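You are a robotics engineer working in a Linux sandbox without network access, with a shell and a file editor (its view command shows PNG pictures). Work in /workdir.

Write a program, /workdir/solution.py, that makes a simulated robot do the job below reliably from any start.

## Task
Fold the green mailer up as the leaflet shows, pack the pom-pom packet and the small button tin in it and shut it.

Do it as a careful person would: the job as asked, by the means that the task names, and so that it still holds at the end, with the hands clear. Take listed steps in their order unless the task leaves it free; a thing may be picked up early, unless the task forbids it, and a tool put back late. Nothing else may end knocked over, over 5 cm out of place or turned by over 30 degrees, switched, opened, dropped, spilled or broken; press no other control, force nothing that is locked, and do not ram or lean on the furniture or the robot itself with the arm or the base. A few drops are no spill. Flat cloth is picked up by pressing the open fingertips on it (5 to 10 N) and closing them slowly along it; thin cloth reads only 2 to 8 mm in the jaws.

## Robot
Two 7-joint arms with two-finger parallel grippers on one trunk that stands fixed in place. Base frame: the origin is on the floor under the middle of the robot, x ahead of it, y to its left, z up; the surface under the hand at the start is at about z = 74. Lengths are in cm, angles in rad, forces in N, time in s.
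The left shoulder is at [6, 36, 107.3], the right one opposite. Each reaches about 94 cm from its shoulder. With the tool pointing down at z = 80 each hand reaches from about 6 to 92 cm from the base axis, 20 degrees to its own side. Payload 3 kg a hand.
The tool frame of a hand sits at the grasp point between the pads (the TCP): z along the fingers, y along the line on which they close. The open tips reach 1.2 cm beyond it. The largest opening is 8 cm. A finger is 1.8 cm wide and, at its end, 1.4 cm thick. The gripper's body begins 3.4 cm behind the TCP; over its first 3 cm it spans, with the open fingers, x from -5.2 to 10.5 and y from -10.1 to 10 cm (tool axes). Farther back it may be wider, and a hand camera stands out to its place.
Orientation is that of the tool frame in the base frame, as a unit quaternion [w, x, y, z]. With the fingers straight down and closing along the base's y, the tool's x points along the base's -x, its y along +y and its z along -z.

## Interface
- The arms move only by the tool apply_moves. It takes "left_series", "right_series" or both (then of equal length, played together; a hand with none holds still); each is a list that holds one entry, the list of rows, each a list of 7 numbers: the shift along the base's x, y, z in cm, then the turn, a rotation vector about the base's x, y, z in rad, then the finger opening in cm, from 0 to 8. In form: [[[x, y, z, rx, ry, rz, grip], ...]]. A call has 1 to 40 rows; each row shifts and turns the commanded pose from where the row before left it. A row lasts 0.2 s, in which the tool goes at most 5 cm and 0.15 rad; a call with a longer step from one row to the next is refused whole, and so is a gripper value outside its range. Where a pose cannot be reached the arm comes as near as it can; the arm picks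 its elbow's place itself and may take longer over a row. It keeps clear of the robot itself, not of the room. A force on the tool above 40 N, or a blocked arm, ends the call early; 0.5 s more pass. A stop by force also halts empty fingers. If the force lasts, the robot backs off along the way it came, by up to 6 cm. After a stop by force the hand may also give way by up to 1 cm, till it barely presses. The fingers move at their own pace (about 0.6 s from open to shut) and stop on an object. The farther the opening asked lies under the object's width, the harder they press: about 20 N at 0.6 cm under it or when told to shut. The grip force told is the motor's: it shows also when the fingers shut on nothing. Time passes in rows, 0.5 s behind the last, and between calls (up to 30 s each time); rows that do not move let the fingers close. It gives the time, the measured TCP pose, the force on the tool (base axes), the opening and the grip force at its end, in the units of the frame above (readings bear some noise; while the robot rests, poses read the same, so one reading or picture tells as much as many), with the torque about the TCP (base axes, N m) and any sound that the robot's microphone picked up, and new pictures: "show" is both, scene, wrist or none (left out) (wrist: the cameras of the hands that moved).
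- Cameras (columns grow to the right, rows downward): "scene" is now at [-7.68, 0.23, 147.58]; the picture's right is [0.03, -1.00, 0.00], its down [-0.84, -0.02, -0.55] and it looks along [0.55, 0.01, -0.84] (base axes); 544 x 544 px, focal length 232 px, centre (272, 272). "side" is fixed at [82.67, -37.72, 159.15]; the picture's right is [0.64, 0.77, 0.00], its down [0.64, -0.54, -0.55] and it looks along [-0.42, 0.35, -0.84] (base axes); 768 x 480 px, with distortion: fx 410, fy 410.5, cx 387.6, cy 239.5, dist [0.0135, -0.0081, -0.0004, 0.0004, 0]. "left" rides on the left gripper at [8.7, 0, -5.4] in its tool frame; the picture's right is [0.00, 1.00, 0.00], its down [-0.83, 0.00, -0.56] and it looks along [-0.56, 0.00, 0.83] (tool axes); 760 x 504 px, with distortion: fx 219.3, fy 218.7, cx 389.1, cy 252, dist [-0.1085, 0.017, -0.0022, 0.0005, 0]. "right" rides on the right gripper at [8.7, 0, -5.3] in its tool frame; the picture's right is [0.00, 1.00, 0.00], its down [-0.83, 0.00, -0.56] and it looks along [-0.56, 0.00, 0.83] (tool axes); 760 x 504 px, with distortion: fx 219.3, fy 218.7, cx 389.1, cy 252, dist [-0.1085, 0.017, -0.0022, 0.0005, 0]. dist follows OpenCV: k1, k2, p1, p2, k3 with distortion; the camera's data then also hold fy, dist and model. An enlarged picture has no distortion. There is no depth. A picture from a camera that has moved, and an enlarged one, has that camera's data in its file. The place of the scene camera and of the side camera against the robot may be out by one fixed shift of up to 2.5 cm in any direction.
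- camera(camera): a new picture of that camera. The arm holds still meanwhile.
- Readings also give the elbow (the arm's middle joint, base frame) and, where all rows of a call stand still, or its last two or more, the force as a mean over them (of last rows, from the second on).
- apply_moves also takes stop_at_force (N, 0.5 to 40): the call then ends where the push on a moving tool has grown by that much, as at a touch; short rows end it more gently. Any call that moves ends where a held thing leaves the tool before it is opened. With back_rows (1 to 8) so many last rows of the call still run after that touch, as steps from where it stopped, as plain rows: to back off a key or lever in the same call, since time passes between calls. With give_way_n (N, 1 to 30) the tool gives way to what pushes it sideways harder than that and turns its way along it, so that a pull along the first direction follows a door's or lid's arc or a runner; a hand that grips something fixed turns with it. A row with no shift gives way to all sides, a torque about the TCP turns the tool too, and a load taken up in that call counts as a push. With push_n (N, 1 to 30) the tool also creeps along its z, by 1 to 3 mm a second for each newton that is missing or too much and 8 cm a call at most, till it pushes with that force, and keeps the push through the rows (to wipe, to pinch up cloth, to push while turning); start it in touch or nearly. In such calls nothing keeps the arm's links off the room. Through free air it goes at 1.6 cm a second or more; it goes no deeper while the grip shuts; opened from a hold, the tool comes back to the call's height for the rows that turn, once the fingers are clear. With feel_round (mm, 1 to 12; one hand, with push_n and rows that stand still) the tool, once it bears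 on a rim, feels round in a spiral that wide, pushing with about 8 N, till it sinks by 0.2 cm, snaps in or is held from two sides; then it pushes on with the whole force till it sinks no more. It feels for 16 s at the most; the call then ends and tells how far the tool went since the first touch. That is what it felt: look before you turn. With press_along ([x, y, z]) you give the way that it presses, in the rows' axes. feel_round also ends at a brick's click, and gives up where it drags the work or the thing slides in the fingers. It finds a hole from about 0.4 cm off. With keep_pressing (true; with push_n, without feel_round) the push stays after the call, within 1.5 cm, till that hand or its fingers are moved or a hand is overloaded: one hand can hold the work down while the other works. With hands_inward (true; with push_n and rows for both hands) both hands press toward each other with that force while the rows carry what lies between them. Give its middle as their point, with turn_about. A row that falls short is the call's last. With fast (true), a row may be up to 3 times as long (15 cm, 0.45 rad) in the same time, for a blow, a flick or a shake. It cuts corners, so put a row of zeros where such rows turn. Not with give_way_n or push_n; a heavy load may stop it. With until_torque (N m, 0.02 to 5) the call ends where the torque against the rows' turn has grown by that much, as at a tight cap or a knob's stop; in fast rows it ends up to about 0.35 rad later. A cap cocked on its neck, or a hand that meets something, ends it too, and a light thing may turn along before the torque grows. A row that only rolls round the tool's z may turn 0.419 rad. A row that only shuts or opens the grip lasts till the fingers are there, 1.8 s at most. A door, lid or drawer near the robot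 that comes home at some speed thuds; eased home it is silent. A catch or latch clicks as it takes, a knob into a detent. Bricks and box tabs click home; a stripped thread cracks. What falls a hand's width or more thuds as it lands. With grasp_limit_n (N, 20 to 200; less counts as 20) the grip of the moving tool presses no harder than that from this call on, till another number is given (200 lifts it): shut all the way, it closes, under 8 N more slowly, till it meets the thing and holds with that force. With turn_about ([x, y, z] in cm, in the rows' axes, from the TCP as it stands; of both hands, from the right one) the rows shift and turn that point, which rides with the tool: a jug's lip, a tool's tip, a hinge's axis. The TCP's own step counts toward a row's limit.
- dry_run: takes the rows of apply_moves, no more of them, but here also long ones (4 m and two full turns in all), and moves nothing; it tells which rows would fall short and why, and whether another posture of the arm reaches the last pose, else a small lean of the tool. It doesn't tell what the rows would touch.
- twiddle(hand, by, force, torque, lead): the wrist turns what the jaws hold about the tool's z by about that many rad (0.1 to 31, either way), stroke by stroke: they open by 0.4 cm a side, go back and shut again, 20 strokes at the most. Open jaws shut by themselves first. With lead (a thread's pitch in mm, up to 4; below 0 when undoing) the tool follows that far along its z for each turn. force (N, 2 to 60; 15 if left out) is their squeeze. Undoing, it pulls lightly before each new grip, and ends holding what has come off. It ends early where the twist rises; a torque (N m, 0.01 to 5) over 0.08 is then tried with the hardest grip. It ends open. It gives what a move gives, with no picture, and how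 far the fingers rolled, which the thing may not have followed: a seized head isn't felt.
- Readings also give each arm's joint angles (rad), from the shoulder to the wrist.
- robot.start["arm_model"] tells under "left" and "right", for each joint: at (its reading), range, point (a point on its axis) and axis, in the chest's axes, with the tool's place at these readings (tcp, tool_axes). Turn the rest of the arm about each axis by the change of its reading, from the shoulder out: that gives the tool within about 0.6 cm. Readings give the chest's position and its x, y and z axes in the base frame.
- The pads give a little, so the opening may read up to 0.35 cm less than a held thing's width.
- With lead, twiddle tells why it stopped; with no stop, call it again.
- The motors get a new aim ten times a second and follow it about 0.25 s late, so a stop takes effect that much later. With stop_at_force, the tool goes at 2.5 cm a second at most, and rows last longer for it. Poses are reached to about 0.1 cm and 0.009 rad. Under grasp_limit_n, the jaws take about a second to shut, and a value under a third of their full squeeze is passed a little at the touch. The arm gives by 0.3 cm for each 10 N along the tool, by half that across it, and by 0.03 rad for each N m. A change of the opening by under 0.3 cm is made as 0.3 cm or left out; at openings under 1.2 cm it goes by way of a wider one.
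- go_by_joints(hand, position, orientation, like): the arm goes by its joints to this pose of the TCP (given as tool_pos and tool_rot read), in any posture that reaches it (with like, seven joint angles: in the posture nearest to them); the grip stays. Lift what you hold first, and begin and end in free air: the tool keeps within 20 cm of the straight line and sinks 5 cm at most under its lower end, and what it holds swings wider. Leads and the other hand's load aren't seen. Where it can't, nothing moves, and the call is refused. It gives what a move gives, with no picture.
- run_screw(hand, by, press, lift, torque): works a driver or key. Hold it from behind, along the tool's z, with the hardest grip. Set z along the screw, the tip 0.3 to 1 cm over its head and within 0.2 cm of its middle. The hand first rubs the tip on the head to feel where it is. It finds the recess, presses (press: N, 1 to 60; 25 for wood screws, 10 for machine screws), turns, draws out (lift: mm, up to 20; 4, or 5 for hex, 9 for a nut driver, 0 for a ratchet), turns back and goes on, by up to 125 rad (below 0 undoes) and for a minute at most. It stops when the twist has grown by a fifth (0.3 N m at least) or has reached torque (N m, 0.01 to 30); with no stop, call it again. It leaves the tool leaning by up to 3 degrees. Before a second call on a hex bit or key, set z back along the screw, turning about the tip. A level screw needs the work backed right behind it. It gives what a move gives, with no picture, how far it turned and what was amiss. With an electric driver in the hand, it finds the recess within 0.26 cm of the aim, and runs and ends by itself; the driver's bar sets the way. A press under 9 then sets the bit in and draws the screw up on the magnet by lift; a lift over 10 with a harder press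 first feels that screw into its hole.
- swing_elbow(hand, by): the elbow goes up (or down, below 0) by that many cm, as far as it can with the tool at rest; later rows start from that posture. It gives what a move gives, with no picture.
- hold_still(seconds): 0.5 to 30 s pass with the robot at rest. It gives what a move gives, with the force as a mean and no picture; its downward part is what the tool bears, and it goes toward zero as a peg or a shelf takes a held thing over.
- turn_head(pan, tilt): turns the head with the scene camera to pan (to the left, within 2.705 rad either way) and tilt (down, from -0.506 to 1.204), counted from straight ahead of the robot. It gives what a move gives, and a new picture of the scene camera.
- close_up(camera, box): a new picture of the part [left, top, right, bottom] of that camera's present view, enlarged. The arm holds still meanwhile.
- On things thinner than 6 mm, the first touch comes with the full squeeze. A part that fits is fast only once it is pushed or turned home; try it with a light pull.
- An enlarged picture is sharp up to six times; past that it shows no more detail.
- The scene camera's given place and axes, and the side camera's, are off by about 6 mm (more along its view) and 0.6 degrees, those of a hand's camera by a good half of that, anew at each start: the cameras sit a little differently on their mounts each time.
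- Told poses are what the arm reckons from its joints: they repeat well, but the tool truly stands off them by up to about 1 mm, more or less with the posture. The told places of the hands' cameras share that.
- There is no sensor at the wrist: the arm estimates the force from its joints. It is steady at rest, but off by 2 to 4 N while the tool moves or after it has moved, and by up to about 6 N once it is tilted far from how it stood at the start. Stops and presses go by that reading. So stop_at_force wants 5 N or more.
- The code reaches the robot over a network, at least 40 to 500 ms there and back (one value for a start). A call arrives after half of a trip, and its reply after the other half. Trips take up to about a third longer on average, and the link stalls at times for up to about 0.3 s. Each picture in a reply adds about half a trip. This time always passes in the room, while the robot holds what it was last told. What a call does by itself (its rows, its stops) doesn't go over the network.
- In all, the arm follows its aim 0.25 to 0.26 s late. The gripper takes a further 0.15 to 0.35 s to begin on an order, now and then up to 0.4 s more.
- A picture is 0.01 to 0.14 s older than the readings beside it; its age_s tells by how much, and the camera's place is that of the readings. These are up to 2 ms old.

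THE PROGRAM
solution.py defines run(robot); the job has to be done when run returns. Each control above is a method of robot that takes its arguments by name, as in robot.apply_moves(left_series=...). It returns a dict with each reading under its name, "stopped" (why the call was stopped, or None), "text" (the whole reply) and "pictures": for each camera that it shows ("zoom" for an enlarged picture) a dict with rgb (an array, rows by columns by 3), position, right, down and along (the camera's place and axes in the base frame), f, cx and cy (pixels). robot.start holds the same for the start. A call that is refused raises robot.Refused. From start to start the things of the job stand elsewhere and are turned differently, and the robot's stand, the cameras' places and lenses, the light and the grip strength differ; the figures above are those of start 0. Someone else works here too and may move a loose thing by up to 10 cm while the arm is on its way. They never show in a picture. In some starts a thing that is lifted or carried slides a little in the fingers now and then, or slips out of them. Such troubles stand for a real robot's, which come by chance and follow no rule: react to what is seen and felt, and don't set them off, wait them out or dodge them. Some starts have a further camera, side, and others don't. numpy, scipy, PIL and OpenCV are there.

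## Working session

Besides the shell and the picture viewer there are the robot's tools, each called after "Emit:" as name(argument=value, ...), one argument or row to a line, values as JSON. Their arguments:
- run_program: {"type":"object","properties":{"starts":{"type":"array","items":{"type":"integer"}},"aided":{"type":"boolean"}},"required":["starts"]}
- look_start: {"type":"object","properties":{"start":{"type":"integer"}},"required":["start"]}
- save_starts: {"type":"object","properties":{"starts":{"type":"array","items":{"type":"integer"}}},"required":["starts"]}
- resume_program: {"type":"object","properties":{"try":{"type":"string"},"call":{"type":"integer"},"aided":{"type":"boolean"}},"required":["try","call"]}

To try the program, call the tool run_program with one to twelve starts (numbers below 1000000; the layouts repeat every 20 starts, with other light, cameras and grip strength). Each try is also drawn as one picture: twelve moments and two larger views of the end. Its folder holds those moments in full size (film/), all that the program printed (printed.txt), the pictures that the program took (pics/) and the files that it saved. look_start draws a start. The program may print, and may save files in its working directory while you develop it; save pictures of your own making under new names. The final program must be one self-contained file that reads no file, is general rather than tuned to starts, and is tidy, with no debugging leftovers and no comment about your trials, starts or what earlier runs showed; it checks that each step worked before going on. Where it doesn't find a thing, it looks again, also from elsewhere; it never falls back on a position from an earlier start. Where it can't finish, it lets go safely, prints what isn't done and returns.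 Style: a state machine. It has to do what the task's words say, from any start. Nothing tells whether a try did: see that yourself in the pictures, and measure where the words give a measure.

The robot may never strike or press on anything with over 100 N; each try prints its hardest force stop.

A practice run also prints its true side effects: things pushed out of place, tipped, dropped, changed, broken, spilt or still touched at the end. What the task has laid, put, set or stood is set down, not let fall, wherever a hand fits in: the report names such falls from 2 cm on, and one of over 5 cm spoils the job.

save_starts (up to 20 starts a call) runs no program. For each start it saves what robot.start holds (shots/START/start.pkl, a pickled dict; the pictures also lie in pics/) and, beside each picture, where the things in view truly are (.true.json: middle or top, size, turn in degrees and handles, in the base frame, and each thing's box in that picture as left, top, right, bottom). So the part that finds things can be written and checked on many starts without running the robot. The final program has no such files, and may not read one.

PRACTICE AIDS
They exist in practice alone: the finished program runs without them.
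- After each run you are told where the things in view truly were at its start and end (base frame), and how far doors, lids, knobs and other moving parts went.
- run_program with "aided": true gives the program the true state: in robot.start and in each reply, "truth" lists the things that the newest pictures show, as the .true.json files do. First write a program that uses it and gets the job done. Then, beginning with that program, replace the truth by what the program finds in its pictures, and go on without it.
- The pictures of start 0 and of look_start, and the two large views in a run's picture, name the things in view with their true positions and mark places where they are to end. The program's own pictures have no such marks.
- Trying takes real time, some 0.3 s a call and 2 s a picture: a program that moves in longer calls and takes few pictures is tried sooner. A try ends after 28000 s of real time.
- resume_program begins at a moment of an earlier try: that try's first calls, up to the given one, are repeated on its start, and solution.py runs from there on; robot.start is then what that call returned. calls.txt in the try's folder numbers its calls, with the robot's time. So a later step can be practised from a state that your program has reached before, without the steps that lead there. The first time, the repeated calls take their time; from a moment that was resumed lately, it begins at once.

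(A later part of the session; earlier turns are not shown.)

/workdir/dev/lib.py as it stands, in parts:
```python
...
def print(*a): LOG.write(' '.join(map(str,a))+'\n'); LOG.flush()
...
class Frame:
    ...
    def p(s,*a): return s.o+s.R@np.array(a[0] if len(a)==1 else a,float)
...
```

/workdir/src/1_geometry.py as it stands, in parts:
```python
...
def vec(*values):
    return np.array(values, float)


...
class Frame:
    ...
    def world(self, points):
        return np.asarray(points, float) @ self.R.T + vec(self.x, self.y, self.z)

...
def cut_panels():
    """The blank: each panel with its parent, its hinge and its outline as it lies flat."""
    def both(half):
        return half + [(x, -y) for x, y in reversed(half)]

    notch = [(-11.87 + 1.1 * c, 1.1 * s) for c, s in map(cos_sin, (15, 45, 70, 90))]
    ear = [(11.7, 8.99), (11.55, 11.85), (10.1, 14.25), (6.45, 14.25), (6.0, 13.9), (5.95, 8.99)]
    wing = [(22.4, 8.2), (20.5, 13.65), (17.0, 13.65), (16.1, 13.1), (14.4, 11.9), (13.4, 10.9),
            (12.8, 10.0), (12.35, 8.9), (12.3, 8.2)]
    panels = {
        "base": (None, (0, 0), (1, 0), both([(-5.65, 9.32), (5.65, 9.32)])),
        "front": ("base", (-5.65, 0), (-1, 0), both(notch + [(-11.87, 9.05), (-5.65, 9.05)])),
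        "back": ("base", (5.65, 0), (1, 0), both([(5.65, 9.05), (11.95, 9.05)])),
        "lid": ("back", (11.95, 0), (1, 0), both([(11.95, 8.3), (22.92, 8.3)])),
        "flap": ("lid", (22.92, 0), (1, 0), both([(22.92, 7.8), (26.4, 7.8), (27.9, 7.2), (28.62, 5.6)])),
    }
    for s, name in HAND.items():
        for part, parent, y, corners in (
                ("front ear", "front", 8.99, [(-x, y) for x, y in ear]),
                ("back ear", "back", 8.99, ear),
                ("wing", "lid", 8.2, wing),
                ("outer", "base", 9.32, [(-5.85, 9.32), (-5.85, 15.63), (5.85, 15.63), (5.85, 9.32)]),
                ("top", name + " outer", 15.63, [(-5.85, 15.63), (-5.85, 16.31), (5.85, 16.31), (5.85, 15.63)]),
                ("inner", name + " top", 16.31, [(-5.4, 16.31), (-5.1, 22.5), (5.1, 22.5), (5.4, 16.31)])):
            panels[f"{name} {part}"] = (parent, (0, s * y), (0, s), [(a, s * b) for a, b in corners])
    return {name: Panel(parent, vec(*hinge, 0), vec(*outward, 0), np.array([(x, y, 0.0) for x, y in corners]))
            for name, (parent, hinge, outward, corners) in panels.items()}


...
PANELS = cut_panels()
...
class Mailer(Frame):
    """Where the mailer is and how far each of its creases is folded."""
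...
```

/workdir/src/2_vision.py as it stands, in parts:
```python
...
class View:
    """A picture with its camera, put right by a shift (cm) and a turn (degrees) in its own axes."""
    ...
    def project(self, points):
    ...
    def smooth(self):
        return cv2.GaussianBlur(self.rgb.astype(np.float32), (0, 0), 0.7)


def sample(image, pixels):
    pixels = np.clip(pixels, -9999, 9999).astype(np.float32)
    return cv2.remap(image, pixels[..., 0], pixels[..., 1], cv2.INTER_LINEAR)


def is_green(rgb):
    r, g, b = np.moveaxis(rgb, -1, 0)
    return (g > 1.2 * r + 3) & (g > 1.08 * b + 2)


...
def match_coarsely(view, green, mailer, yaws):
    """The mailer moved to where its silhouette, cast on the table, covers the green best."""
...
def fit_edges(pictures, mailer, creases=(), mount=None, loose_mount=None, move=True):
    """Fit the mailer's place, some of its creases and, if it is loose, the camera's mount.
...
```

```bash
cd /workdir; cat dev/kin.py dev/best.py dev/model.py dev/py | cut -c1-330; nproc; free -g
```

```text
import sys,pickle; sys.path.insert(0,'/workdir/dev')
from model import *
AM=pickle.load(open('/workdir/shots/17/start.pkl','rb'))['arm_model']
class Arm:
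    def __init__(s,h):
        m=AM[h]; s.at=np.array(m['at']); s.lim=np.array(m['range']); s.P=np.array(m['point'])+A(0,0,107.3); s.ax=np.array(m['axis']); s.tcp=np.array(m['tcp'])+A(0,0,107.3); s.R=np.array(m['tool_axes']).T; s.h=h
    def fk(s,q):
        R=np.eye(3); t=np.zeros(3); P=[];X=[]
        for i in range(7):
            P.append(R@s.P[i]+t); X.append(R@s.ax[i]); r=Rot.from_rotvec(s.ax[i]*(q[i]-s.at[i])).as_matrix(); t=t+R@(s.P[i]-r@s.P[i]); R=R@r
        p=R@s.tcp+t; P=np.array(P); X=np.array(X)
        return p,R@s.R,np.r_[np.cross(X,p-P).T,X.T*30],P
    def ik(s,p,R,q,pull=0,n=60):
        q=np.array(q,float); mid=s.lim.mean(1); half=np.ptp(s.lim,axis=1)/2
        for i in range(n):
            p0,R0,J,_=s.fk(q); e=np.r_[p-p0,rvec(R@R0.T)*30]
            if np.linalg.norm(e)<0.02 and (not pull or i>25): break
            e*=min(1,8/max(1e-9,np.linalg.norm(e))); Ji=J.T@np.linalg.inv(J@J.T+np.eye(6)*1.0); u=(q-mid)/half
            g=-np.sign(u)*np.maximum(np.abs(u)-0.75,0)*1.0-pull*A(0,0,q[2],0,0,0,0)
            q=np.clip(q+Ji@e+(np.eye(7)-np.linalg.pinv(J)@J)@g*(i<n-10),s.lim[:,0],s.lim[:,1])
        return q,np.linalg.norm(e)
ARM={h:Arm(h) for h in HANDS}
def reach(tag,h,ws,places=((35,0),(45,0),(56,0))):
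    """ws in M0 coordinates; prints worst joint margins"""
    a=ARM[h]; o=[]
    for x,y in places:
        off=A(x,y,74); q=A(0.7,0.3,0,2.2,0,0.8,0.7); worst=(999,); err=0
        for i,w in enumerate(ws):
            q,e=a.ik(w[0]+off,w[1],q,pull=0.5*(i==0),n=150 if i==0 else 40); err=max(err,e)
            m=np.degrees(np.minimum(q-a.lim[:,0],a.lim[:,1]-q)); worst=min(worst,(int(m.min()),int(m.argmin())+1,i,int(np.degrees(q[2]))))
        o.append(f"x{x}: m{worst[0]} j{worst[1]}@{worst[2]} q3={worst[3]}"+(f" ERR{err:.1f}" if err>0.1 else ''))
    print(' reach',tag,h,' | '.join(o))
def capsules(h,q):
    a=ARM[h]; p,R,J,P=a.fk(q); X=J[3:].T/30; s=1 if h=='right' else -1
    W=P[4]; f=X[4]*s; y=X[5]; z=R[:,2]; F=P[6]
    if f@(W-P[3])<0: f=-f
    return {'fore':(W-f*38,W-f*24,6),'slim':(W-f*20+s*y*7,W-f*4+s*y*9.5,3),'disc':(W+s*y*3,W+s*y*8,4.8),'w6':(W-s*y*1,W+s*y*2,5),'w7':(F-z*4.5,F+z*6.5,4.5),'elb':(P[3]-X[3]*5,P[3]+X[3]*5,6)}
def cpts(c): return np.linspace(c[0],c[1],8)
def armgap(ql,qr,g=(0,0)):
    L=capsules('left',ql); Rr=capsules('right',qr); o={}
    for a,ca in L.items():
        for b,cb in Rr.items(): o[a,b]=np.linalg.norm(cpts(ca)[:,None]-cpts(cb),axis=2).min()-ca[2]-cb[2]
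    for h,q,C,i in (('left',ql,Rr,0),('right',qr,L,1)):
        p,R=ARM[h].fk(q)[:2]; H=hand(g[i])
        for k in ('body2','cam','black','grip'):
            for b,cb in C.items(): o[(k,b) if i==0 else (b,k)]=sdf(H[k],(cpts(cb)-p)@R).min()-cb[2]
    return sorted((round(float(d),1),k) for k,d in o.items())
def posture(h,w,q1,place):
    """IK with joint 1 held at q1 (deg); best of some seeds"""
    a=ARM[h]; lim=a.lim.copy(); a.lim[0]=rad(q1)+A(-1e-3,1e-3); best=None; p=w[0]+A(*place,74)
    for q7 in(-2.2,0.3):
        q=A(rad(q1),0.7,rad(40-q1),2.2,0.5,0.6,q7)
        for i in range(70):
            p0,R0,J,_=a.fk(q); e=np.r_[p-p0,rvec(w[1]@R0.T)*30]; n=np.linalg.norm(e)
            if n<0.02: break
            J=J[:,1:]; q[1:]=np.clip(q[1:]+np.linalg.solve(J.T@J+np.eye(6),J.T@e*min(1,8/n)),lim[1:,0],lim[1:,1])
        if n<0.05: best=q; break
    a.lim[:]=lim; return best
def dense(ws,d=2,t=8):
    o=[ws[0]]
    for a,c in zip(ws,ws[1:]):
        r=rvec(c[1]@a[1].T); k=int(max(np.linalg.norm(c[0]-a[0])/d,np.degrees(np.linalg.norm(r))/t))+1
        o+=[(a[0]+(c[0]-a[0])*i/k,Rot.from_rotvec(r*i/k).as_matrix()@a[1])+tuple(c[2:]) for i in range(1,k+1)]
    return o
def follow(h,ws,q,place):
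    a=ARM[h]; Q=[]; err=0
    for w in dense(ws):
        for i in range(25):
            p0,R0,J,_=a.fk(q); e=np.r_[w[0]+A(*place,74)-p0,rvec(w[1]@R0.T)*30]; n=np.linalg.norm(e)
            if n<0.02: break
            q=np.clip(q+J.T@np.linalg.solve(J@J.T+np.eye(6),e),a.lim[:,0],a.lim[:,1])
        Q.append(q); err=max(err,n)
    Q=np.array(Q); m=np.degrees(np.minimum(Q-a.lim[:,0],a.lim[:,1]-Q)); return Q,(int(m.min()),int(m.min(0).argmin())+1,round(float(err),1))
deg=lambda q:str([int(round(x)) for x in np.degrees(q)]).replace(' ','')
def scan(tag,h,ws,hold,place,q1s=(-30,-15,0,15,30),hq=(-30,-15,0,15)):
    o='left' if h=='right' else 'right'; print(tag)
    HQ=[(x,posture(o,hold,x,place)) for x in hq]; HQ=[(x,q) for x,q in HQ if q is not None]
    print('  holder',*[deg(q) for x,q in HQ])
    for q1 in q1s:
        q=posture(h,ws[0],q1,place)
        if q is None: continue
        Q,m=follow(h,ws,q,place)
        g=[min(armgap(*((q,qo) if h=='left' else (qo,q)))[0] for q in Q[::-2]) for x,qo in HQ]
        print('  ',deg(Q[0]),'->',deg(Q[-1]),m,'gap',[x[0] for x in g],g[0][1] if g else '')
from kin import *
exec(open('/workdir/dev/steps.py').read())
def best(h,ws,place,n=14,seed=0):
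    a=ARM[h]; rng=np.random.default_rng(seed); out=[]
    for q1 in (-40,-20,0,20,40,60):
        for q5 in (-130,0,130):
            for q7 in (-150,-20,90):
                q=rad(A(q1,20,50-q1,150,q5,20,q7)); p=ws[0][0]+A(*place,74)
                for i in range(60):
                    p0,R0,J,_=a.fk(q); e=np.r_[p-p0,rvec(ws[0][1]@R0.T)*30]; nn=np.linalg.norm(e)
                    if nn<0.02: break
                    J=J[:,1:]; q[1:]=np.clip(q[1:]+np.linalg.solve(J.T@J+np.eye(6),J.T@e*min(1,8/nn)),a.lim[1:,0],a.lim[1:,1])
                if nn<0.05 and not any(np.abs(q-o[1][0]).max()<0.05 for o in out):
                    Q,m=follow(h,ws,q,place); out.append((m,Q))
    out.sort(key=lambda o:-o[0][0]+100*o[0][2]); return out
def at(a,ln,spin,y=-3,r=5.1):
    c,s=cs(a); return M0.at((-5.65-r*c-0.15*s,y,0.15+r*s-0.15*c),lean(180,ln,spin),g=0)
if __name__=='__main__':
  for x in (29,38,50):
    for spin in (180,0):
        ws=[at(0,28,spin,r=6.5),at(45,20,spin),at(90,15,spin),at(146,30,spin)]
        o=best('right',ws,(x,0)); print(x,spin)
        for m,Q in o[:3]: print('   ',m,deg(Q[0]),deg(Q[-1]))
    RH=rot('y',38)@DOWN; o=best('left',[M0.at((0.5,2,0.8),RH),M0.at((10,4,0.8),RH)],(x,0)); print(' holder',[(m,deg(Q[0])) for m,Q in o[:2]])
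    o=best('right',[pinch_wp(M0,-1),up(pinch_wp(M0,-1),10)],(x,0)); print(' pinch',[(m,deg(Q[0])) for m,Q in o[:2]])
import sys; sys.path.insert(0,'/workdir/dev')
from lib import *
import builtins; print=builtins.print
def mir(P,sx=1,sy=1): return [(x*sx,y*sy) for x,y in P]
def sym(P): return P+mir(P[::-1],1,-1)
EAR=[(11.7,8.99),(11.55,11.85),(10.1,14.25),(6.45,14.25),(6.0,13.9),(5.95,8.99)]
WING=[(22.4,8.2),(20.5,13.65),(17.0,13.65),(16.1,13.1),(14.4,11.9),(13.4,10.9),(12.8,10.0),(12.35,8.9),(12.3,8.2)]
PAN={'base':(None,None,None,sym([(-5.65,9.25),(5.65,9.25)])),
 'front':('base',(-5.65,0),(-1,0),sym([(-11.87,9.1),(-5.65,9.1)])),
 'back':('base',(5.65,0),(1,0),sym([(5.65,9.1),(11.95,9.1)])),
 'lid':('back',(11.95,0),(1,0),sym([(11.95,8.35),(22.92,8.35)])),
 'tuck':('lid',(22.92,0),(1,0),sym([(22.92,7.8),(26.4,7.8),(27.9,7.2),(28.62,5.6)]))}
for n,s in (('L',1),('R',-1)):
    PAN[n+'fe']=('front',(0,8.99*s),(0,s),mir(EAR,-1,s)); PAN[n+'be']=('back',(0,8.99*s),(0,s),mir(EAR,1,s))
    PAN[n+'w']=('lid',(0,8.2*s),(0,s),mir(WING,1,s))
    PAN[n+'o']=('base',(0,9.32*s),(0,s),mir([(-5.85,9.32),(-5.85,15.63),(5.85,15.63),(5.85,9.32)],1,s))
    PAN[n+'t']=(n+'o',(0,15.63*s),(0,s),mir([(-5.85,15.63),(-5.85,16.31),(5.85,16.31),(5.85,15.63)],1,s))
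    PAN[n+'i']=(n+'t',(0,16.31*s),(0,s),mir([(-5.4,16.31),(-5.1,22.5),(5.1,22.5),(5.4,16.31)],1,s))
def frames(q):
    T={}
    for n,(par,o,u,_) in PAN.items():
        if par is None: T[n]=(np.eye(3),A(0,0,0.15)); continue
        R=rot((u[1],-u[0],0),q.get(n,0)); o=A(*o,0); Rp,tp=T[par]; T[n]=(Rp@R,tp+Rp@(o-R@o))
    return T
def samples(P,d=0.4):
    P=np.array(P,np.float32); lo,hi=P.min(0),P.max(0)
    G=np.stack(np.meshgrid(np.arange(lo[0],hi[0],d),np.arange(lo[1],hi[1],d)),-1).reshape(-1,2)
    G=[g for g in G if cv2.pointPolygonTest(P,(float(g[0]),float(g[1])),False)>=0]
    for a,c in zip(P,np.roll(P,-1,0)): G+=list(np.linspace(a,c,int(np.linalg.norm(a-c)/0.2)+2))
    G=np.array(G); return np.c_[G,G[:,0]*0]
SAM={n:samples(v[3]) for n,v in PAN.items()}
def box(x,y,z): return (A(np.mean(x),np.mean(y),np.mean(z)),A(np.ptp(x),np.ptp(y),np.ptp(z))/2,np.eye(3))
def hand(g):
    H={}
    for n,s in(('+',1),('-',-1)):
        H['tip'+n]=box((-.9,.9),(s*g/2,s*(g/2+1.45)),(-.7,1.2))
        H['fin'+n]=(A(0,s*(g/2+1.35),-1.3),A(.95,.65,1.2),rot('x',s*30))
        H['fb'+n]=box((-1.05,1.05),(s*g/2,s*(g/2+2.65)),(-3.6,-2.2))
    H['body']=box((-2.2,2.2),(-10.1,10.1),(-6,-3.4)); H['body2']=box((-3.2,3.2),(-10.2,10.2),(-10.3,-5.2))
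    H['black']=box((-5.2,-3.2),(-1.8,1.8),(-8.5,-4)); H['cam']=(A(8.7,0,-5.4),A(1.4,1.4,1.4),rot('y',-34))
    H['stalk']=(A(5.5,0,-7.6),A(3,.6,.6),rot('y',-30)); H['l7']=box((-4,4),(-4,4),(-16,-10.3))
    H['l7b']=(A(0,0,-13),A(4,4,2.8),rot('z',45)); H['grip']=(A(-4.3,-4.3,-13.5),A(3.2,2.2,2),rot('z',45))
    H['l6']=box((-4.6,4.6),(-4.6,4.6),(-26,-16))
    return H
def sdf(B,P):
    c,h,R=B; d=np.abs((P-c)@R)-h; return np.linalg.norm(np.maximum(d,0),axis=1)+np.minimum(d.max(1),0)
def bpts(B,d=0.8):
    c,h,R=B; G=np.stack(np.meshgrid(*[np.linspace(-a,a,max(2,int(2*a/d)+1)) for a in h]),-1).reshape(-1,3)
    G=G[(np.abs(np.abs(G)-h)<1e-6).any(1)]; return c+G@R.T
def card(q):
    T=frames(q); return {n:SAM[n]@T[n][0].T+T[n][1] for n in PAN}
def clear(w,C,other=None):
    """w=(tcp,R,g) in M coordinates -> {(handpart,thing):distance}"""
    p,R,g=w; H=hand(g); out={}
    for n,P in C.items():
        L=(P-p)@R
        for k,B in H.items(): out[k,n]=sdf(B,L).min()-0.15
    for k,B in H.items():
        c,h,Rb=B; out[k,'table']=(p+R@c)[2]-np.abs((R@Rb)[2])@h
    if other is not None:
        for n,B in hand(other[2]).items():
            L=(bpts(B)@other[1].T+other[0]-p)@R
            for k,B2 in H.items(): out[k,'o.'+n]=sdf(B2,L).min()
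    return out
def report(tag,seq,lim=0.8,skip=()):
    """seq: [(w,q,other)] ; prints the closest pairs over the sequence"""
    best={}
    for i,(w,q,o) in enumerate(seq):
        for k,d in clear(w,card(q),o).items():
            if d<best.get(k,(lim*(2.5 if k[1][:2]=='o.' else 1),))[0]: best[k]=(d,i)
    print(tag+':',', '.join(f'{a}/{b} {d:.1f}@{i}' for (a,b),(d,i) in sorted(best.items(),key=lambda t:t[1])[:14] if b not in skip and (a,b) not in skip))
M0=Frame(0,0,0,0)
def draw(items,name='/tmp/s.png',views=((200,35),(270,0),(180,0),(180,89)),S=11,W=480):
    rows=[]
    for ws,q in items:
        r=[]
        for az,el in views:
            d=A(np.cos(rad(az))*np.cos(rad(el)),np.sin(rad(az))*np.cos(rad(el)),np.sin(rad(el))); x=np.cross(A(0,0,1),d); x/=np.linalg.norm(x); y=np.cross(x,d)
            im=np.full((W*3//4,W,3),255,np.uint8); F=[]; T=frames(q)
            for n,v in PAN.items(): F.append((np.c_[v[3],np.zeros(len(v[3]))]@T[n][0].T+T[n][1],(120,200,120)))
            for w,col in zip(ws,((255,170,150),(150,170,255))):
                for c,h,R in hand(w[2]).values():
                    for a in range(3):
                        for s in(-1,1):
                            e=np.roll(np.array([(s,-1,-1),(s,1,-1),(s,1,1),(s,-1,1)]),a,1)*h; F.append(((c+e@R.T)@w[1].T+w[0],col))
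            for P,col in sorted(F,key=lambda f:f[0].mean(0)@d):
                uv=np.int32(np.c_[(P-A(0,0,8))@x,(P-A(0,0,8))@y]*S+(W/2,W*3/8)); cv2.fillPoly(im,[uv],col); cv2.polylines(im,[uv],True,(0,0,0),1,cv2.LINE_AA)
            r.append(im)
        rows.append(np.hstack(r))
    cv2.imwrite(name,np.vstack(rows))
#!/bin/bash
cd /workdir; PYTHONPATH=/workdir/dev:$PYTHONPATH exec python3 "$@"
2
               total        used        free      shared  buff/cache   available
Mem:               3           0           3           0           0           3
Swap:              0           0           0
```

```bash
cd /workdir; ls runs | tail -5; ls runs/050_start24 runs/050_start24/pics; cat solution.py | tail -25; ls shots/0 shots/0/pics; python3 - <<'E'
import cv2,numpy as np
ims=[cv2.imread(f'shots/{i}/pics/000_scene.png')[60:420,60:500] for i in range(20)]
ims=[cv2.resize(i,(396,324),interpolation=cv2.INTER_AREA) for i in ims]
cv2.imwrite('/tmp/s.png',np.vstack([np.hstack(ims[i*5:i*5+5]) for i in range(4)]))
E
```

```text
048_start15
049_start15
050_start24
050_start32
050_start37
runs/050_start24:
calls.txt
data.pkl
film
film.png
log.txt
pics
printed.txt
solution.py

runs/050_start24/pics:
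000_left.json
000_left.png
000_right.json
000_right.png
000_scene.json
000_scene.png
000_side.json
000_side.png
001_scene.json
001_scene.png
002_scene.json
002_scene.png
003_scene.json
003_scene.png
004_zoom.json
004_zoom.png
005_zoom.json
005_zoom.png
009_right.json
009_right.png
011_right.json
011_right.png
014_right.json
014_right.png
def fork_wp(L,t=108,r=4.2,ln=18,y=3.0,extra=0):
    cl,sl=cs(L); cf,sf=cs(L+t); C=A(5.8-10.97*sl,y,6.45+10.97*cl); R=lean(180,ln,90); e=A(cs(ln)[0],0,cs(ln)[1])
    F=C+r*A(-sf,0,cf)+0.15*A(cf,0,sf); n=A(cl,0,sl); g=min(8,(0.15-(F-C)@n)/(e@n)+extra)
    return (F+e*g/2-1.2*R[:,2],R,g)
FORK=[(-20,70,-15,3.6),(-18,90,-15,3.6),(-17,104,-15,3.6),(-17,104,-15,2.4),(-17,104,-15,1.2),(-15,105,-15,0),(0,109,-13,0),(15,109,-5,0),(30,109,5,0),(45,109,14,0),(55,109,17,0),(60,108,18,0),(65,106,18,0)]
def fork_wps(): return [fork_wp(L,t,ln=ln,extra=x) for L,t,ln,x in FORK]
def fork2(L,x,z=6.9,g=6.0,y=3.0):
    """front fingertip at (x,z), the rear one on the lid"""
    cl,sl=cs(L); d=0.15-((x-5.8)*cl+(z-6.45)*sl); ln=np.degrees(np.arcsin(d/g))-90+L
    R=lean(180,ln,90); e=A(cs(ln)[0],0,cs(ln)[1]); return (A(x,y,z)+e*g/2-1.2*R[:,2],R,g)
def close(b,M,s):
    h=HAND[s]; P=lambda w,d=(0,0,0),g=None: put(M,s,w,d,g); K=fork_wps()
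    b.go(**{h:[P(K[0],(0,0,5)),P(K[0],(0,0,1))]},v=2)
    for k,f in zip(K[:-1],FORK): b.go(**{h:P(k)},v=0.5,w=0.08,tag=f'fork{f}' if f[0]>40 else None,show='scene' if f[0]>40 else 'none')
    for L,x in ((66,-4.8),(72,-4.9),(78,-5.1),(84,-5.6),(89,-6.0),(93,-6.0),(96,-6)):
        w=fork2(L,x,z=7.1 if L<80 else 7.3); b.go(**{h:P(w)},v=0.3,w=0.05,tag=f'lid{L}',show='scene')
    b.wait(6,'held'); b.go(**{h:P(w,(0,0,1))},v=0.3,tag='off',show='scene'); b.go(**{h:P(w,(0,0,10))}); b.go(**{h:M.at((0,s*22,20),DOWN)}); look(b,'closed')
def run(robot):
    import pickle
    b=Bot(robot); b.joints=True; M=look(b,'start'); D={'truth':dict(b.T),'scene':b.cam('scene')}; C=M.p(5,0,0)
    D['wide']=b.zoom('scene',A(52,0,74),50); D['zoom']=b.zoom('scene',C,30); D['wrist']=[]
    b.go(left=(A(50,42,104),DOWN))
    for sp,d in ((-90,(0,-4)),(180,(-4,0)),(90,(0,4))):
        home(b,'right',(A(max(C[0]+d[0],42),C[1]+d[1],74+24),Z(sp)),[30,10,5,135,0,30,20-(sp%360-180)]); D['wrist'].append(b.cam('right')); D['wrist'][-1]['tool']=b.pose('right'); b.rep('view',['right'])
    pickle.dump(D,open('data.pkl','wb'))
shots/0:
pics
start.pkl

shots/0/pics:
000_left.json
000_left.png
000_left.true.json
000_right.json
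000_right.png
000_right.true.json
000_scene.json
000_scene.png
000_scene.true.json
000_side.json
000_side.png
000_side.true.json
```

View /tmp/s.png

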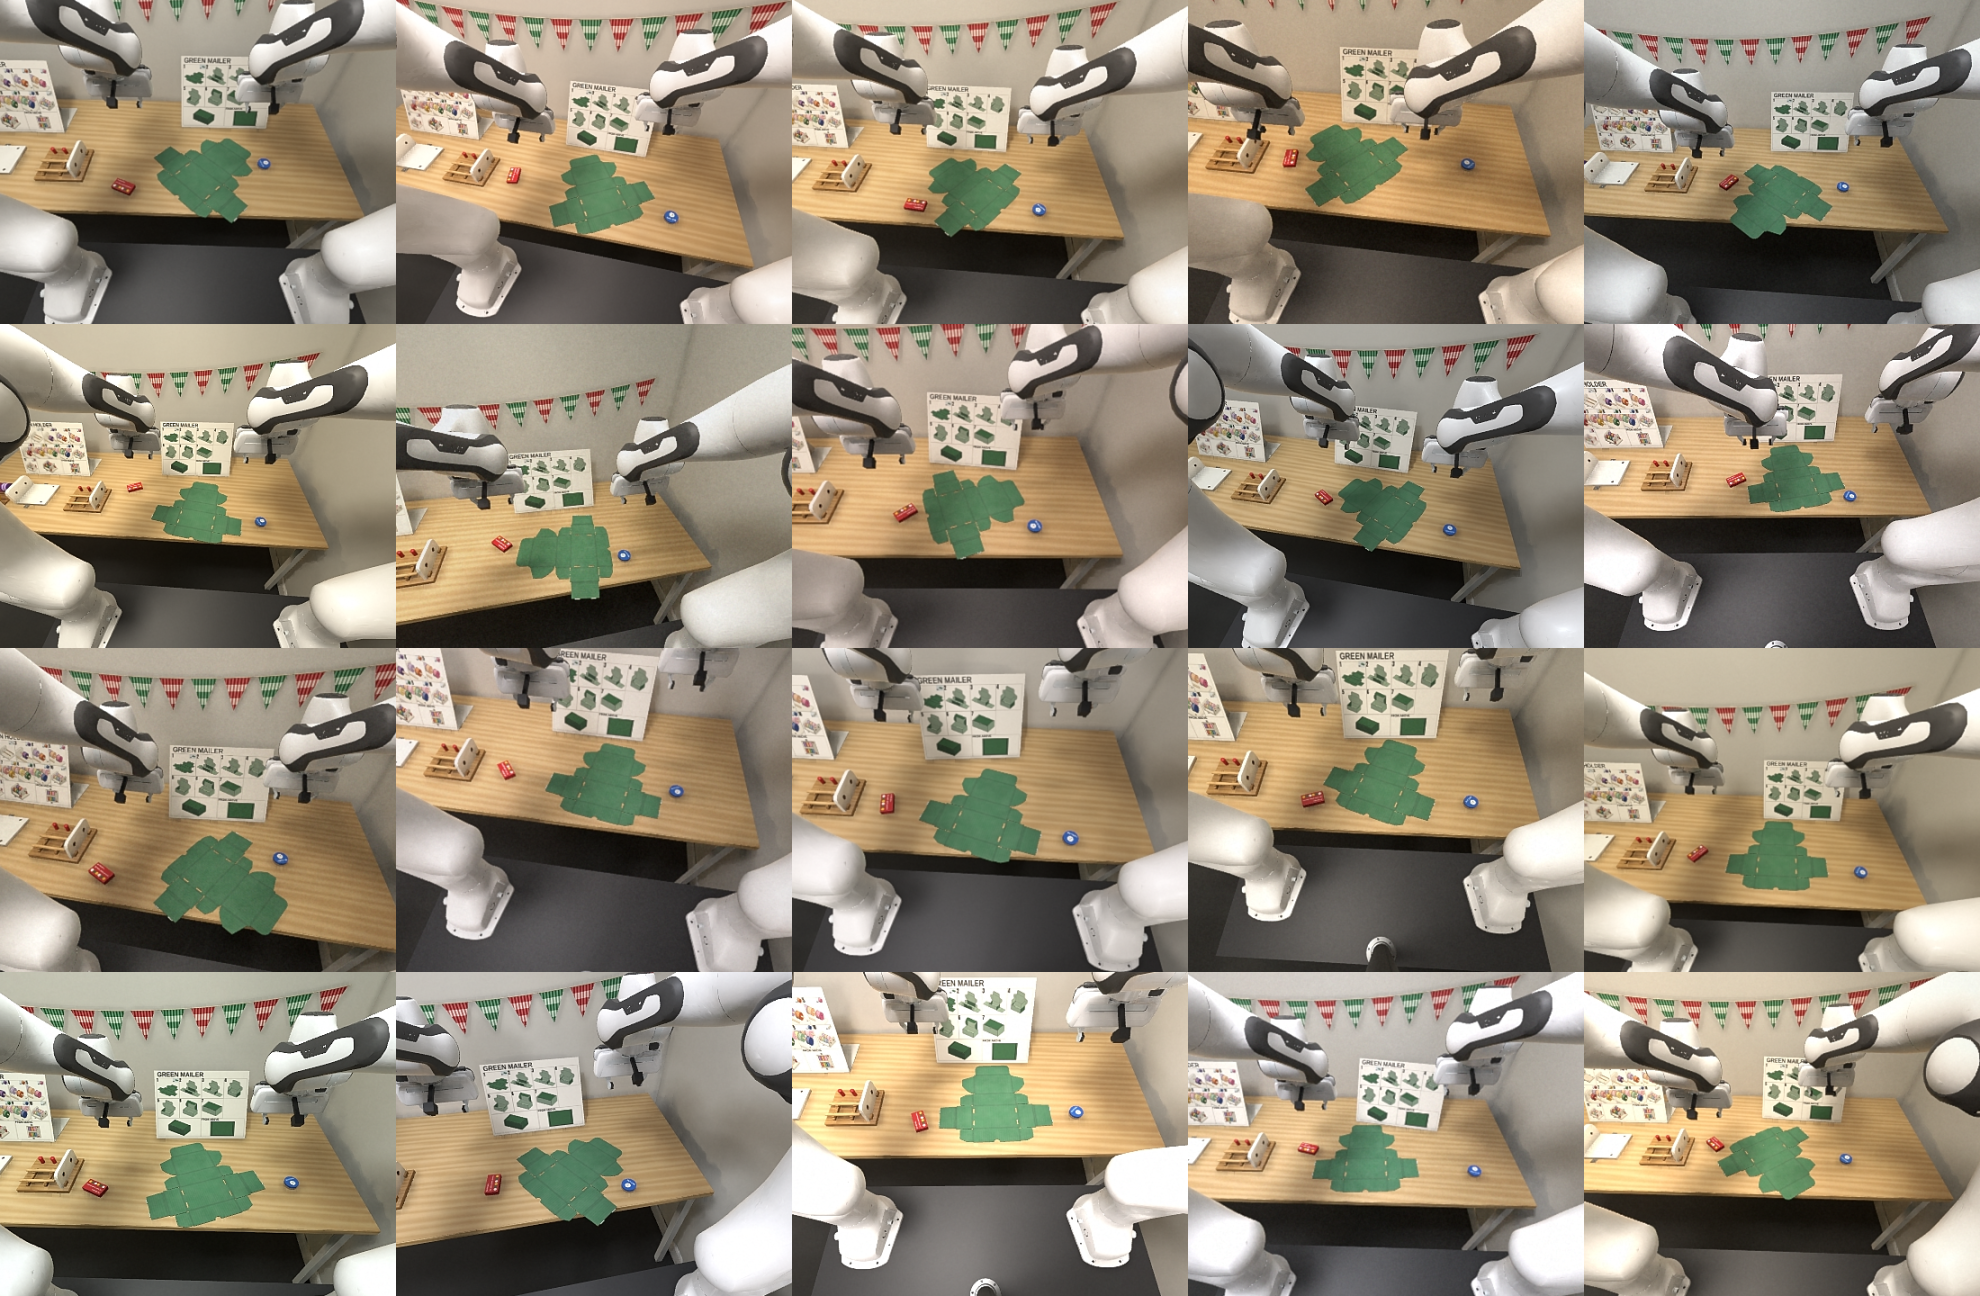

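```bash
cd /workdir; python3 - <<'E'
import json,glob
for i in range(20):
    T=json.load(open(f'shots/{i}/pics/000_scene.true.json'))
    T=T if isinstance(T,list) else T.get('things',T)
    d={t['name']:t for t in T}
    if i==0: print([k for k in d if not k.startswith('green mailer ')]); print(d['green mailer'],d['pom-pom packet'],d['small button tin'])
    m=d['green mailer']; lf=[t for k,t in d.items() if 'leaflet' in k.lower() or 'sheet' in k.lower()]
    print(i,m['centre'],round(m['yaw']+90),d['pom-pom packet']['centre'],round(d['pom-pom packet']['yaw']),d['small button tin']['centre'],[(t['name'][:12],t.get('centre')) for t in lf])
E
python3 - <<'E'
import pickle,cv2,numpy as np
D=pickle.load(open('/workdir/runs/050_start24/data.pkl','rb'))
a=np.hstack([D['wide']['rgb'],D['zoom']['rgb'],np.zeros((544,432,3),np.uint8)]); b=np.hstack([p['rgb'] for p in D['wrist'][:2]])
cv2.imwrite('/tmp/s.png',np.vstack([a,b])[...,::-1])
E
```

```text
['green mailer', 'pom-pom packet', 'small button tin', 'end board']
{'name': 'green mailer', 'centre': [44.3, -0.1, 74.1], 'size': [18.6, 11.3, 0.3], 'yaw': -133.0, 'tilt': 0, 'foot_top_z': [74.0, 74.3], 'box': [251, 238, 308, 284]} {'name': 'pom-pom packet', 'centre': [39.4, 29.7, 74.9], 'size': [8.5, 4.8, 1.9], 'yaw': -112.0, 'tilt': 0, 'foot_top_z': [74.0, 75.9], 'box': [183, 258, 211, 278]} {'name': 'small button tin', 'centre': [53.0, -28.9, 74.9], 'size': [5.3, 5.3, 1.9], 'yaw': 17.0, 'tilt': 0, 'foot_top_z': [74.0, 75.9], 'box': [346, 236, 361, 249]}
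0 [44.3, -0.1, 74.1] -43 [39.4, 29.7, 74.9] -112 [53.0, -28.9, 74.9] []
1 [39.3, 3.2, 74.1] 29 [45.2, 46.1, 74.9] -170 [37.2, -24.9, 74.9] []
2 [49.3, 6.8, 74.1] 52 [41.4, 33.7, 74.9] 85 [42.7, -17.1, 74.9] []
3 [49.6, 15.6, 74.1] 46 [50.7, 44.8, 74.9] 9 [55.6, -27.8, 74.9] []
4 [62.1, 2.3, 74.1] 144 [64.1, 29.1, 74.9] -32 [64.0, -24.5, 74.9] []
5 [50.7, 2.2, 74.1] -9 [71.7, 39.3, 74.9] -65 [50.3, -29.6, 74.9] []
6 [51.9, -11.8, 74.1] 81 [61.2, 23.8, 74.9] 44 [44.7, -28.2, 74.9] []
7 [49.4, 13.0, 74.1] -71 [46.5, 32.6, 74.9] 130 [39.8, -18.2, 74.9] [('mailer leafl', [84.3, 5.6, 87.3])]
8 [52.5, 4.2, 74.1] 63 [54.8, 38.3, 74.9] -125 [45.7, -21.4, 74.9] []
9 [48.4, -9.8, 74.1] 11 [52.4, 18.7, 74.9] -60 [42.3, -33.6, 74.9] []
10 [47.2, 4.4, 74.1] 238 [38.6, 41.7, 74.9] -117 [56.1, -21.8, 74.9] []
11 [48.3, 3.5, 74.1] -8 [54.3, 44.6, 74.9] 39 [53.1, -24.8, 74.9] []
12 [35.2, 4.0, 74.1] -16 [42.8, 40.3, 74.9] -169 [31.2, -28.9, 74.9] [('mailer leafl', [79.6, 10.0, 87.3])]
13 [41.0, 3.8, 74.1] -19 [35.8, 29.3, 74.9] 108 [37.2, -32.4, 74.9] []
14 [41.5, 1.4, 74.1] 0 [45.9, 38.7, 74.9] 144 [38.8, -35.1, 74.9] []
15 [48.0, -5.0, 74.1] 19 [48.7, 37.9, 74.9] 66 [53.1, -38.1, 74.9] []
16 [53.7, -4.0, 74.1] -54 [56.2, 21.6, 74.9] -4 [46.4, -27.8, 74.9] []
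17 [45.9, -4.6, 74.1] 1 [43.1, 25.4, 74.9] 20 [46.8, -37.0, 74.9] [('mailer leafl', [86.0, 0.5, 87.3])]
18 [49.8, 8.2, 74.1] 3 [60.0, 35.6, 74.9] -105 [48.8, -37.9, 74.9] []
19 [63.3, 7.1, 74.1] 215 [65.0, 31.4, 74.9] -134 [57.2, -29.2, 74.9] [('mailer leafl', [94.6, -11.3, 87.3])]
```

View /tmp/s.png

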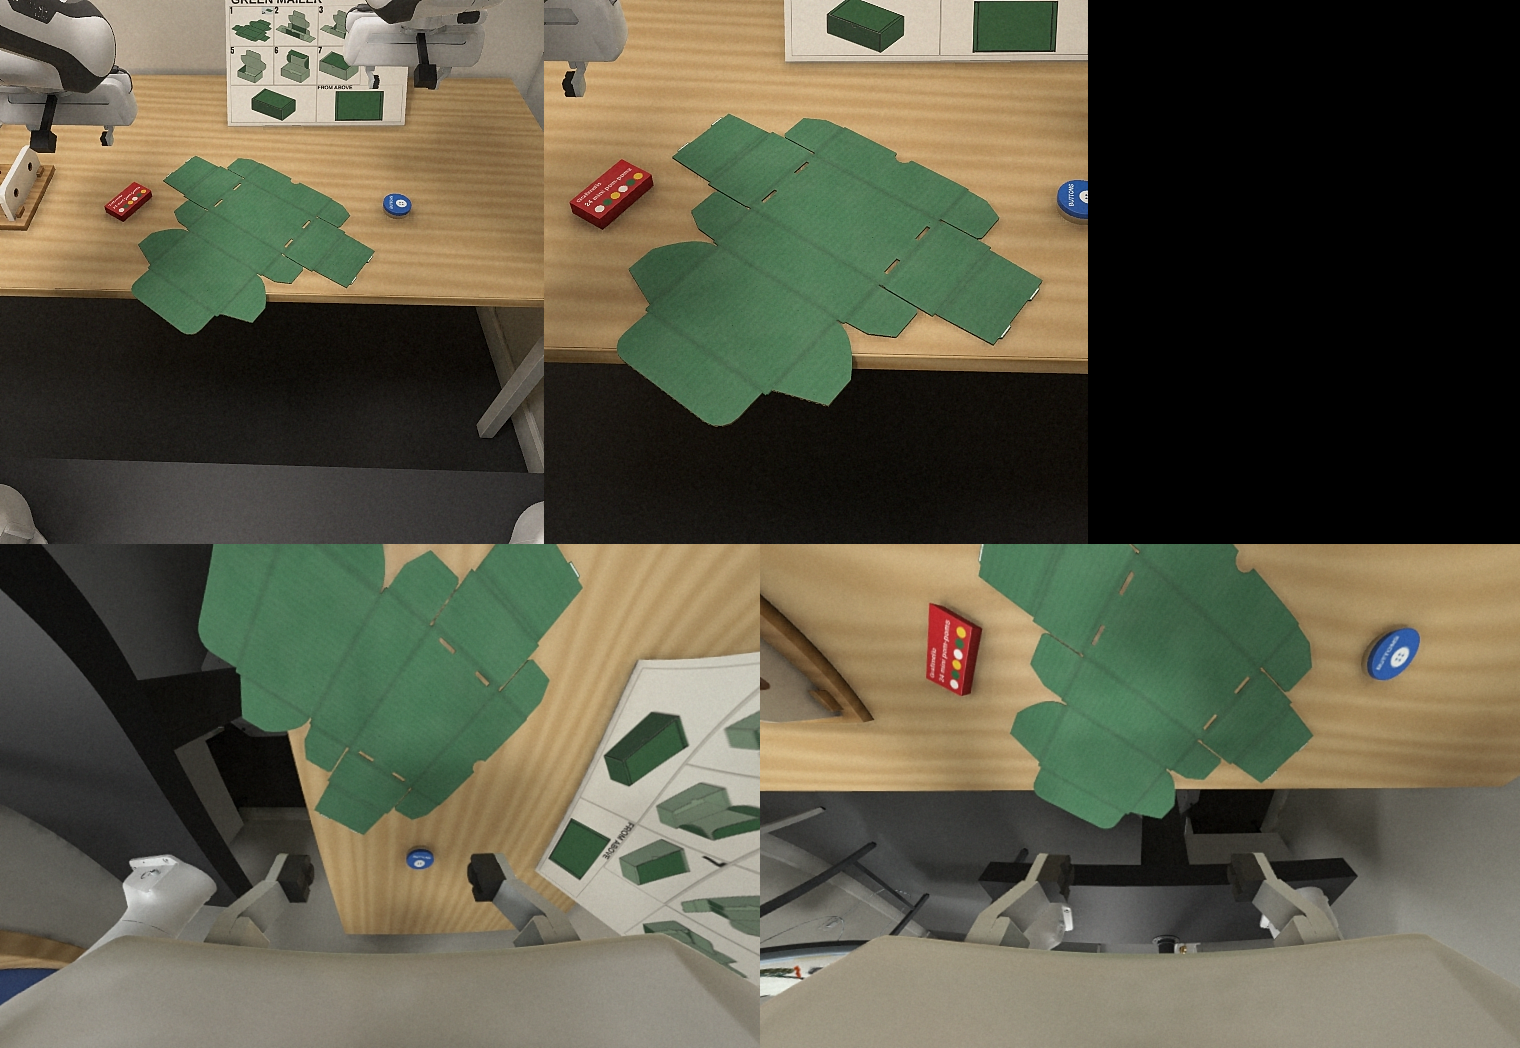

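```bash
cd /workdir; python3 - <<'E'
import json,glob,numpy as np
for i in range(20):
    d={}
    for f in glob.glob(f'shots/{i}/pics/*.true.json'):
        T=json.load(open(f)); T=T if isinstance(T,list) else T.get('things',T)
        d.update({t['name']:t for t in T})
    p=d['pom-pom packet']
    print(i,p['centre'][:2],round(p['yaw']),[(k[:14],t.get('centre'),t.get('size') if i<2 else '',t.get('yaw')) for k,t in d.items() if not k.startswith(('green mailer','pom','small b')) and t.get('centre') and t['centre'][1]<75])
E
python3 - <<'E'
import re
s=open('/workdir/src/1_geometry.py').read()
s=s.replace('[(-5.85, 15.63), (-5.85, 16.31), (5.85, 16.31), (5.85, 15.63)]','[(-5.4, 15.63), (-5.4, 16.31), (5.4, 16.31), (5.4, 15.63)]')
s=s.replace('both([(22.92, 7.8), (26.4, 7.8), (27.9, 7.2), (28.62, 5.6)])','both([(22.92, 7.8)] + [(26.2 + 2.42 * s, 5.38 + 2.42 * c) for c, s in corner])')
s=s.replace("    ear = [(11.7","    corner = map(cos_sin, (0, 22, 45, 68, 90))\n    ear = [(11.7")
open('/workdir/src/1_geometry.py','w').write(s)
E
cat > /tmp/t.py <<'E'
import pickle,glob,time,sys
exec(open('/workdir/src/1_geometry.py').read()+open('/workdir/src/2_vision.py').read())
np.set_printoptions(precision=2,suppress=True,linewidth=150)
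out=[]
for f in sorted(glob.glob('/workdir/runs/050*/data.pkl')):
    D=pickle.load(open(f,'rb')); T=D['truth']; m=T['green mailer']
    v=View(D['wide']); t=time.time(); g=np.where(is_green(v.smooth()),1,-1).astype(np.float32)
    M=match_coarsely(v,g,Mailer(50,0,74,0),range(-180,180,5)); t1=time.time()
    M,_,q=fit_edges([D['zoom']],M); print('truth',m['centre'],m['yaw']+90,'head %.2f %.2f %.2f q%.2f'%(M.x,M.y,M.yaw,q),'%.2f %.2f'%(t1-t,time.time()-t1))
    W=[]
    for p in D['wrist']:
        v=View(p); g=np.where(is_green(v.smooth()),1,-1).astype(np.float32)
        N=match_coarsely(v,g,M,M.yaw+np.arange(-6,7,3)); N,_,q=fit_edges([p],N); W.append(N); print('   wrist %.2f %.2f %.2f q%.2f'%(N.x,N.y,N.yaw,q), v.axes[2])
    N=replace(W[1],x=np.mean([w.x for w in W]),y=np.mean([w.y for w in W])); mt=None
    for i in range(3):
        t=time.time(); N,mt,q=fit_edges(D['wrist'],N,mount=mt,loose_mount=vec(.4,.4,.4,.4,.4,.4)); print('   joint %.2f %.2f %.2f q%.2f'%(N.x,N.y,N.yaw,q),mt,time.time()-t)
    v=View(D['zoom']); d=vec(M.x-N.x,M.y-N.y,0); mh=np.r_[-v.axes@d,0,0,0]
    for i in range(3):
        _,mh,q=fit_edges([D['zoom']],N,mount=mh,loose_mount=vec(2,2,2,.8,.8,.8),move=False); print('   head mount',mh,q,mh[:3]@v.axes)
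    v=View(D['zoom'],mh); X,Y=np.meshgrid(np.arange(30,-13,-.04),np.arange(24,-24,-.04),indexing='ij')
    im=sample(v.rgb,v.project(N.world(np.stack([X,Y,X*0+.3],-1))))[...,::-1].copy()
    for P in PANELS.values(): cv2.polylines(im,[np.int32(np.c_[24-P.corners[:,1],30-P.corners[:,0]]/.04*16)],True,(0,0,255),1,cv2.LINE_AA,4)
cv2.imwrite('/tmp/s.png',im)
E
python3 /tmp/t.py
```

```text
0 [39.4, 29.7] -112 [('end board', [50.5, 50.3, 79.1], [1.2, 15.6, 7.2], -90.0)]
1 [45.2, 46.1] -170 []
2 [41.4, 33.7] 85 []
3 [50.7, 44.8] 9 [('end board', [50.5, 60.3, 79.1], '', -90.0)]
4 [64.1, 29.1] -32 [('end board', [65.5, 50.3, 79.1], '', -90.0)]
5 [71.7, 39.3] -65 [('end board', [60.5, 55.3, 79.1], '', -90.0)]
6 [61.2, 23.8] 44 []
7 [46.5, 32.6] 130 [('mailer leaflet', [84.3, 5.6, 87.3], '', -98.0)]
8 [54.8, 38.3] -125 []
9 [52.4, 18.7] -60 []
10 [38.6, 41.7] -117 [('end board', [50.5, 55.3, 79.1], '', -90.0)]
11 [54.3, 44.6] 39 []
12 [42.8, 40.3] -169 [('end board', [45.5, 55.3, 79.1], '', -90.0), ('mailer leaflet', [79.6, 10.0, 87.3], '', -85.0), ('locking pin', [51.3, 63.7, 76.6], '', -90.0)]
13 [35.8, 29.3] 108 [('end board', [45.5, 55.3, 79.1], '', -90.0)]
14 [45.9, 38.7] 144 [('end board', [45.5, 55.3, 79.1], '', -90.0)]
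15 [48.7, 37.9] 66 [('end board', [55.5, 50.3, 79.1], '', -90.0)]
16 [56.2, 21.6] -4 [('end board', [60.5, 55.3, 79.1], '', -90.0)]
17 [43.1, 25.4] 20 [('mailer leaflet', [86.0, 0.5, 87.3], '', -91.0), ('end board', [50.5, 45.3, 79.1], '', -90.0)]
18 [60.0, 35.6] -105 [('end board', [55.5, 55.3, 79.1], '', -90.0)]
19 [65.0, 31.4] -134 [('end board', [60.5, 45.3, 79.1], '', -90.0), ('mailer leaflet', [94.6, -11.3, 87.3], '', -94.0)]
truth [62.1, 2.3, 74.1] 144.0 head 66.54 2.02 143.99 q0.53 0.12 0.09
   wrist 62.45 2.72 145.42 q0.71 [-0.   -0.56 -0.83]
   wrist 62.48 2.52 144.73 q0.62 [-0.57 -0.   -0.82]
   wrist 62.15 1.95 144.48 q0.62 [-0.    0.56 -0.83]
   joint 62.17 2.30 144.42 q0.99 [-0.15  0.14 -0.7  -0.24  0.15  0.24] 0.318326473236084
   joint 62.17 2.30 144.33 q0.99 [-0.15  0.13 -0.7  -0.25  0.12  0.32] 0.28428220748901367
   joint 62.16 2.29 144.25 q0.99 [-0.15  0.13 -0.7  -0.25  0.07  0.38] 0.28925180435180664
   head mount [ 0.36  1.82 -0.04 -0.91 -0.05  0.73] 0.994579945799458 [-1.25 -0.41 -1.31]
   head mount [ 0.37  1.82 -0.04 -0.91 -0.05  0.73] 0.994579945799458 [-1.25 -0.42 -1.31]
   head mount [ 0.37  1.82 -0.04 -0.91 -0.05  0.73] 0.994579945799458 [-1.25 -0.42 -1.31]
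truth [35.2, 4.0, 74.1] -16.0 head 37.07 3.83 -15.56 q0.48 0.11 0.08
   wrist 35.99 4.42 -17.64 q0.49 [-0.   -0.56 -0.83]
   wrist 35.17 4.61 -16.02 q0.45 [-0.56  0.   -0.83]
   wrist 35.30 3.70 -14.93 q0.53 [-0.    0.56 -0.83]
   joint 35.34 4.06 -15.91 q0.93 [ 0.02  0.07 -1.18 -0.17 -0.02 -0.02] 0.32213854789733887
   joint 35.34 4.06 -15.90 q0.93 [ 0.02  0.06 -1.19 -0.18 -0.02 -0.02] 0.2841167449951172
   joint 35.34 4.06 -15.90 q0.93 [ 0.02  0.06 -1.19 -0.18 -0.01 -0.02] 0.2947971820831299
   head mount [ 0.53  0.82  2.17 -0.42 -0.18 -0.29] 1.0 [ 0.31 -0.52 -2.3 ]
   head mount [ 0.54  0.82  2.17 -0.42 -0.19 -0.29] 1.0 [ 0.31 -0.52 -2.3 ]
   head mount [ 0.53  0.81  2.16 -0.43 -0.18 -0.29] 1.0 [ 0.31 -0.52 -2.29]
truth [45.9, -4.6, 74.1] 1.0 head 46.43 -3.35 1.19 q1.00 0.11 0.07
   wrist 45.80 -4.66 1.46 q1.00 [ 0.   -0.56 -0.83]
   wrist 45.95 -4.82 1.53 q0.98 [-0.56  0.   -0.83]
   wrist 45.77 -4.97 1.67 q0.98 [-0.    0.56 -0.83]
   joint 45.79 -4.80 1.69 q0.98 [-0.09  0.13 -0.03 -0.08  0.15 -0.08] 0.2854132652282715
   joint 45.79 -4.82 1.85 q0.98 [-0.1   0.13 -0.03 -0.08  0.24 -0.21] 0.3190312385559082
   joint 45.79 -4.83 2.00 q0.98 [-0.11  0.13 -0.03 -0.08  0.33 -0.34] 0.28466010093688965
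   head mount [ 0.83 -0.03  0.31 -0.09  0.34 -0.74] 1.0 [ 0.02 -0.86 -0.23]
   head mount [ 0.83 -0.03  0.31 -0.08  0.34 -0.74] 1.0 [ 0.02 -0.85 -0.23]
   head mount [ 0.83 -0.03  0.31 -0.08  0.34 -0.74] 1.0 [ 0.02 -0.85 -0.23]
```

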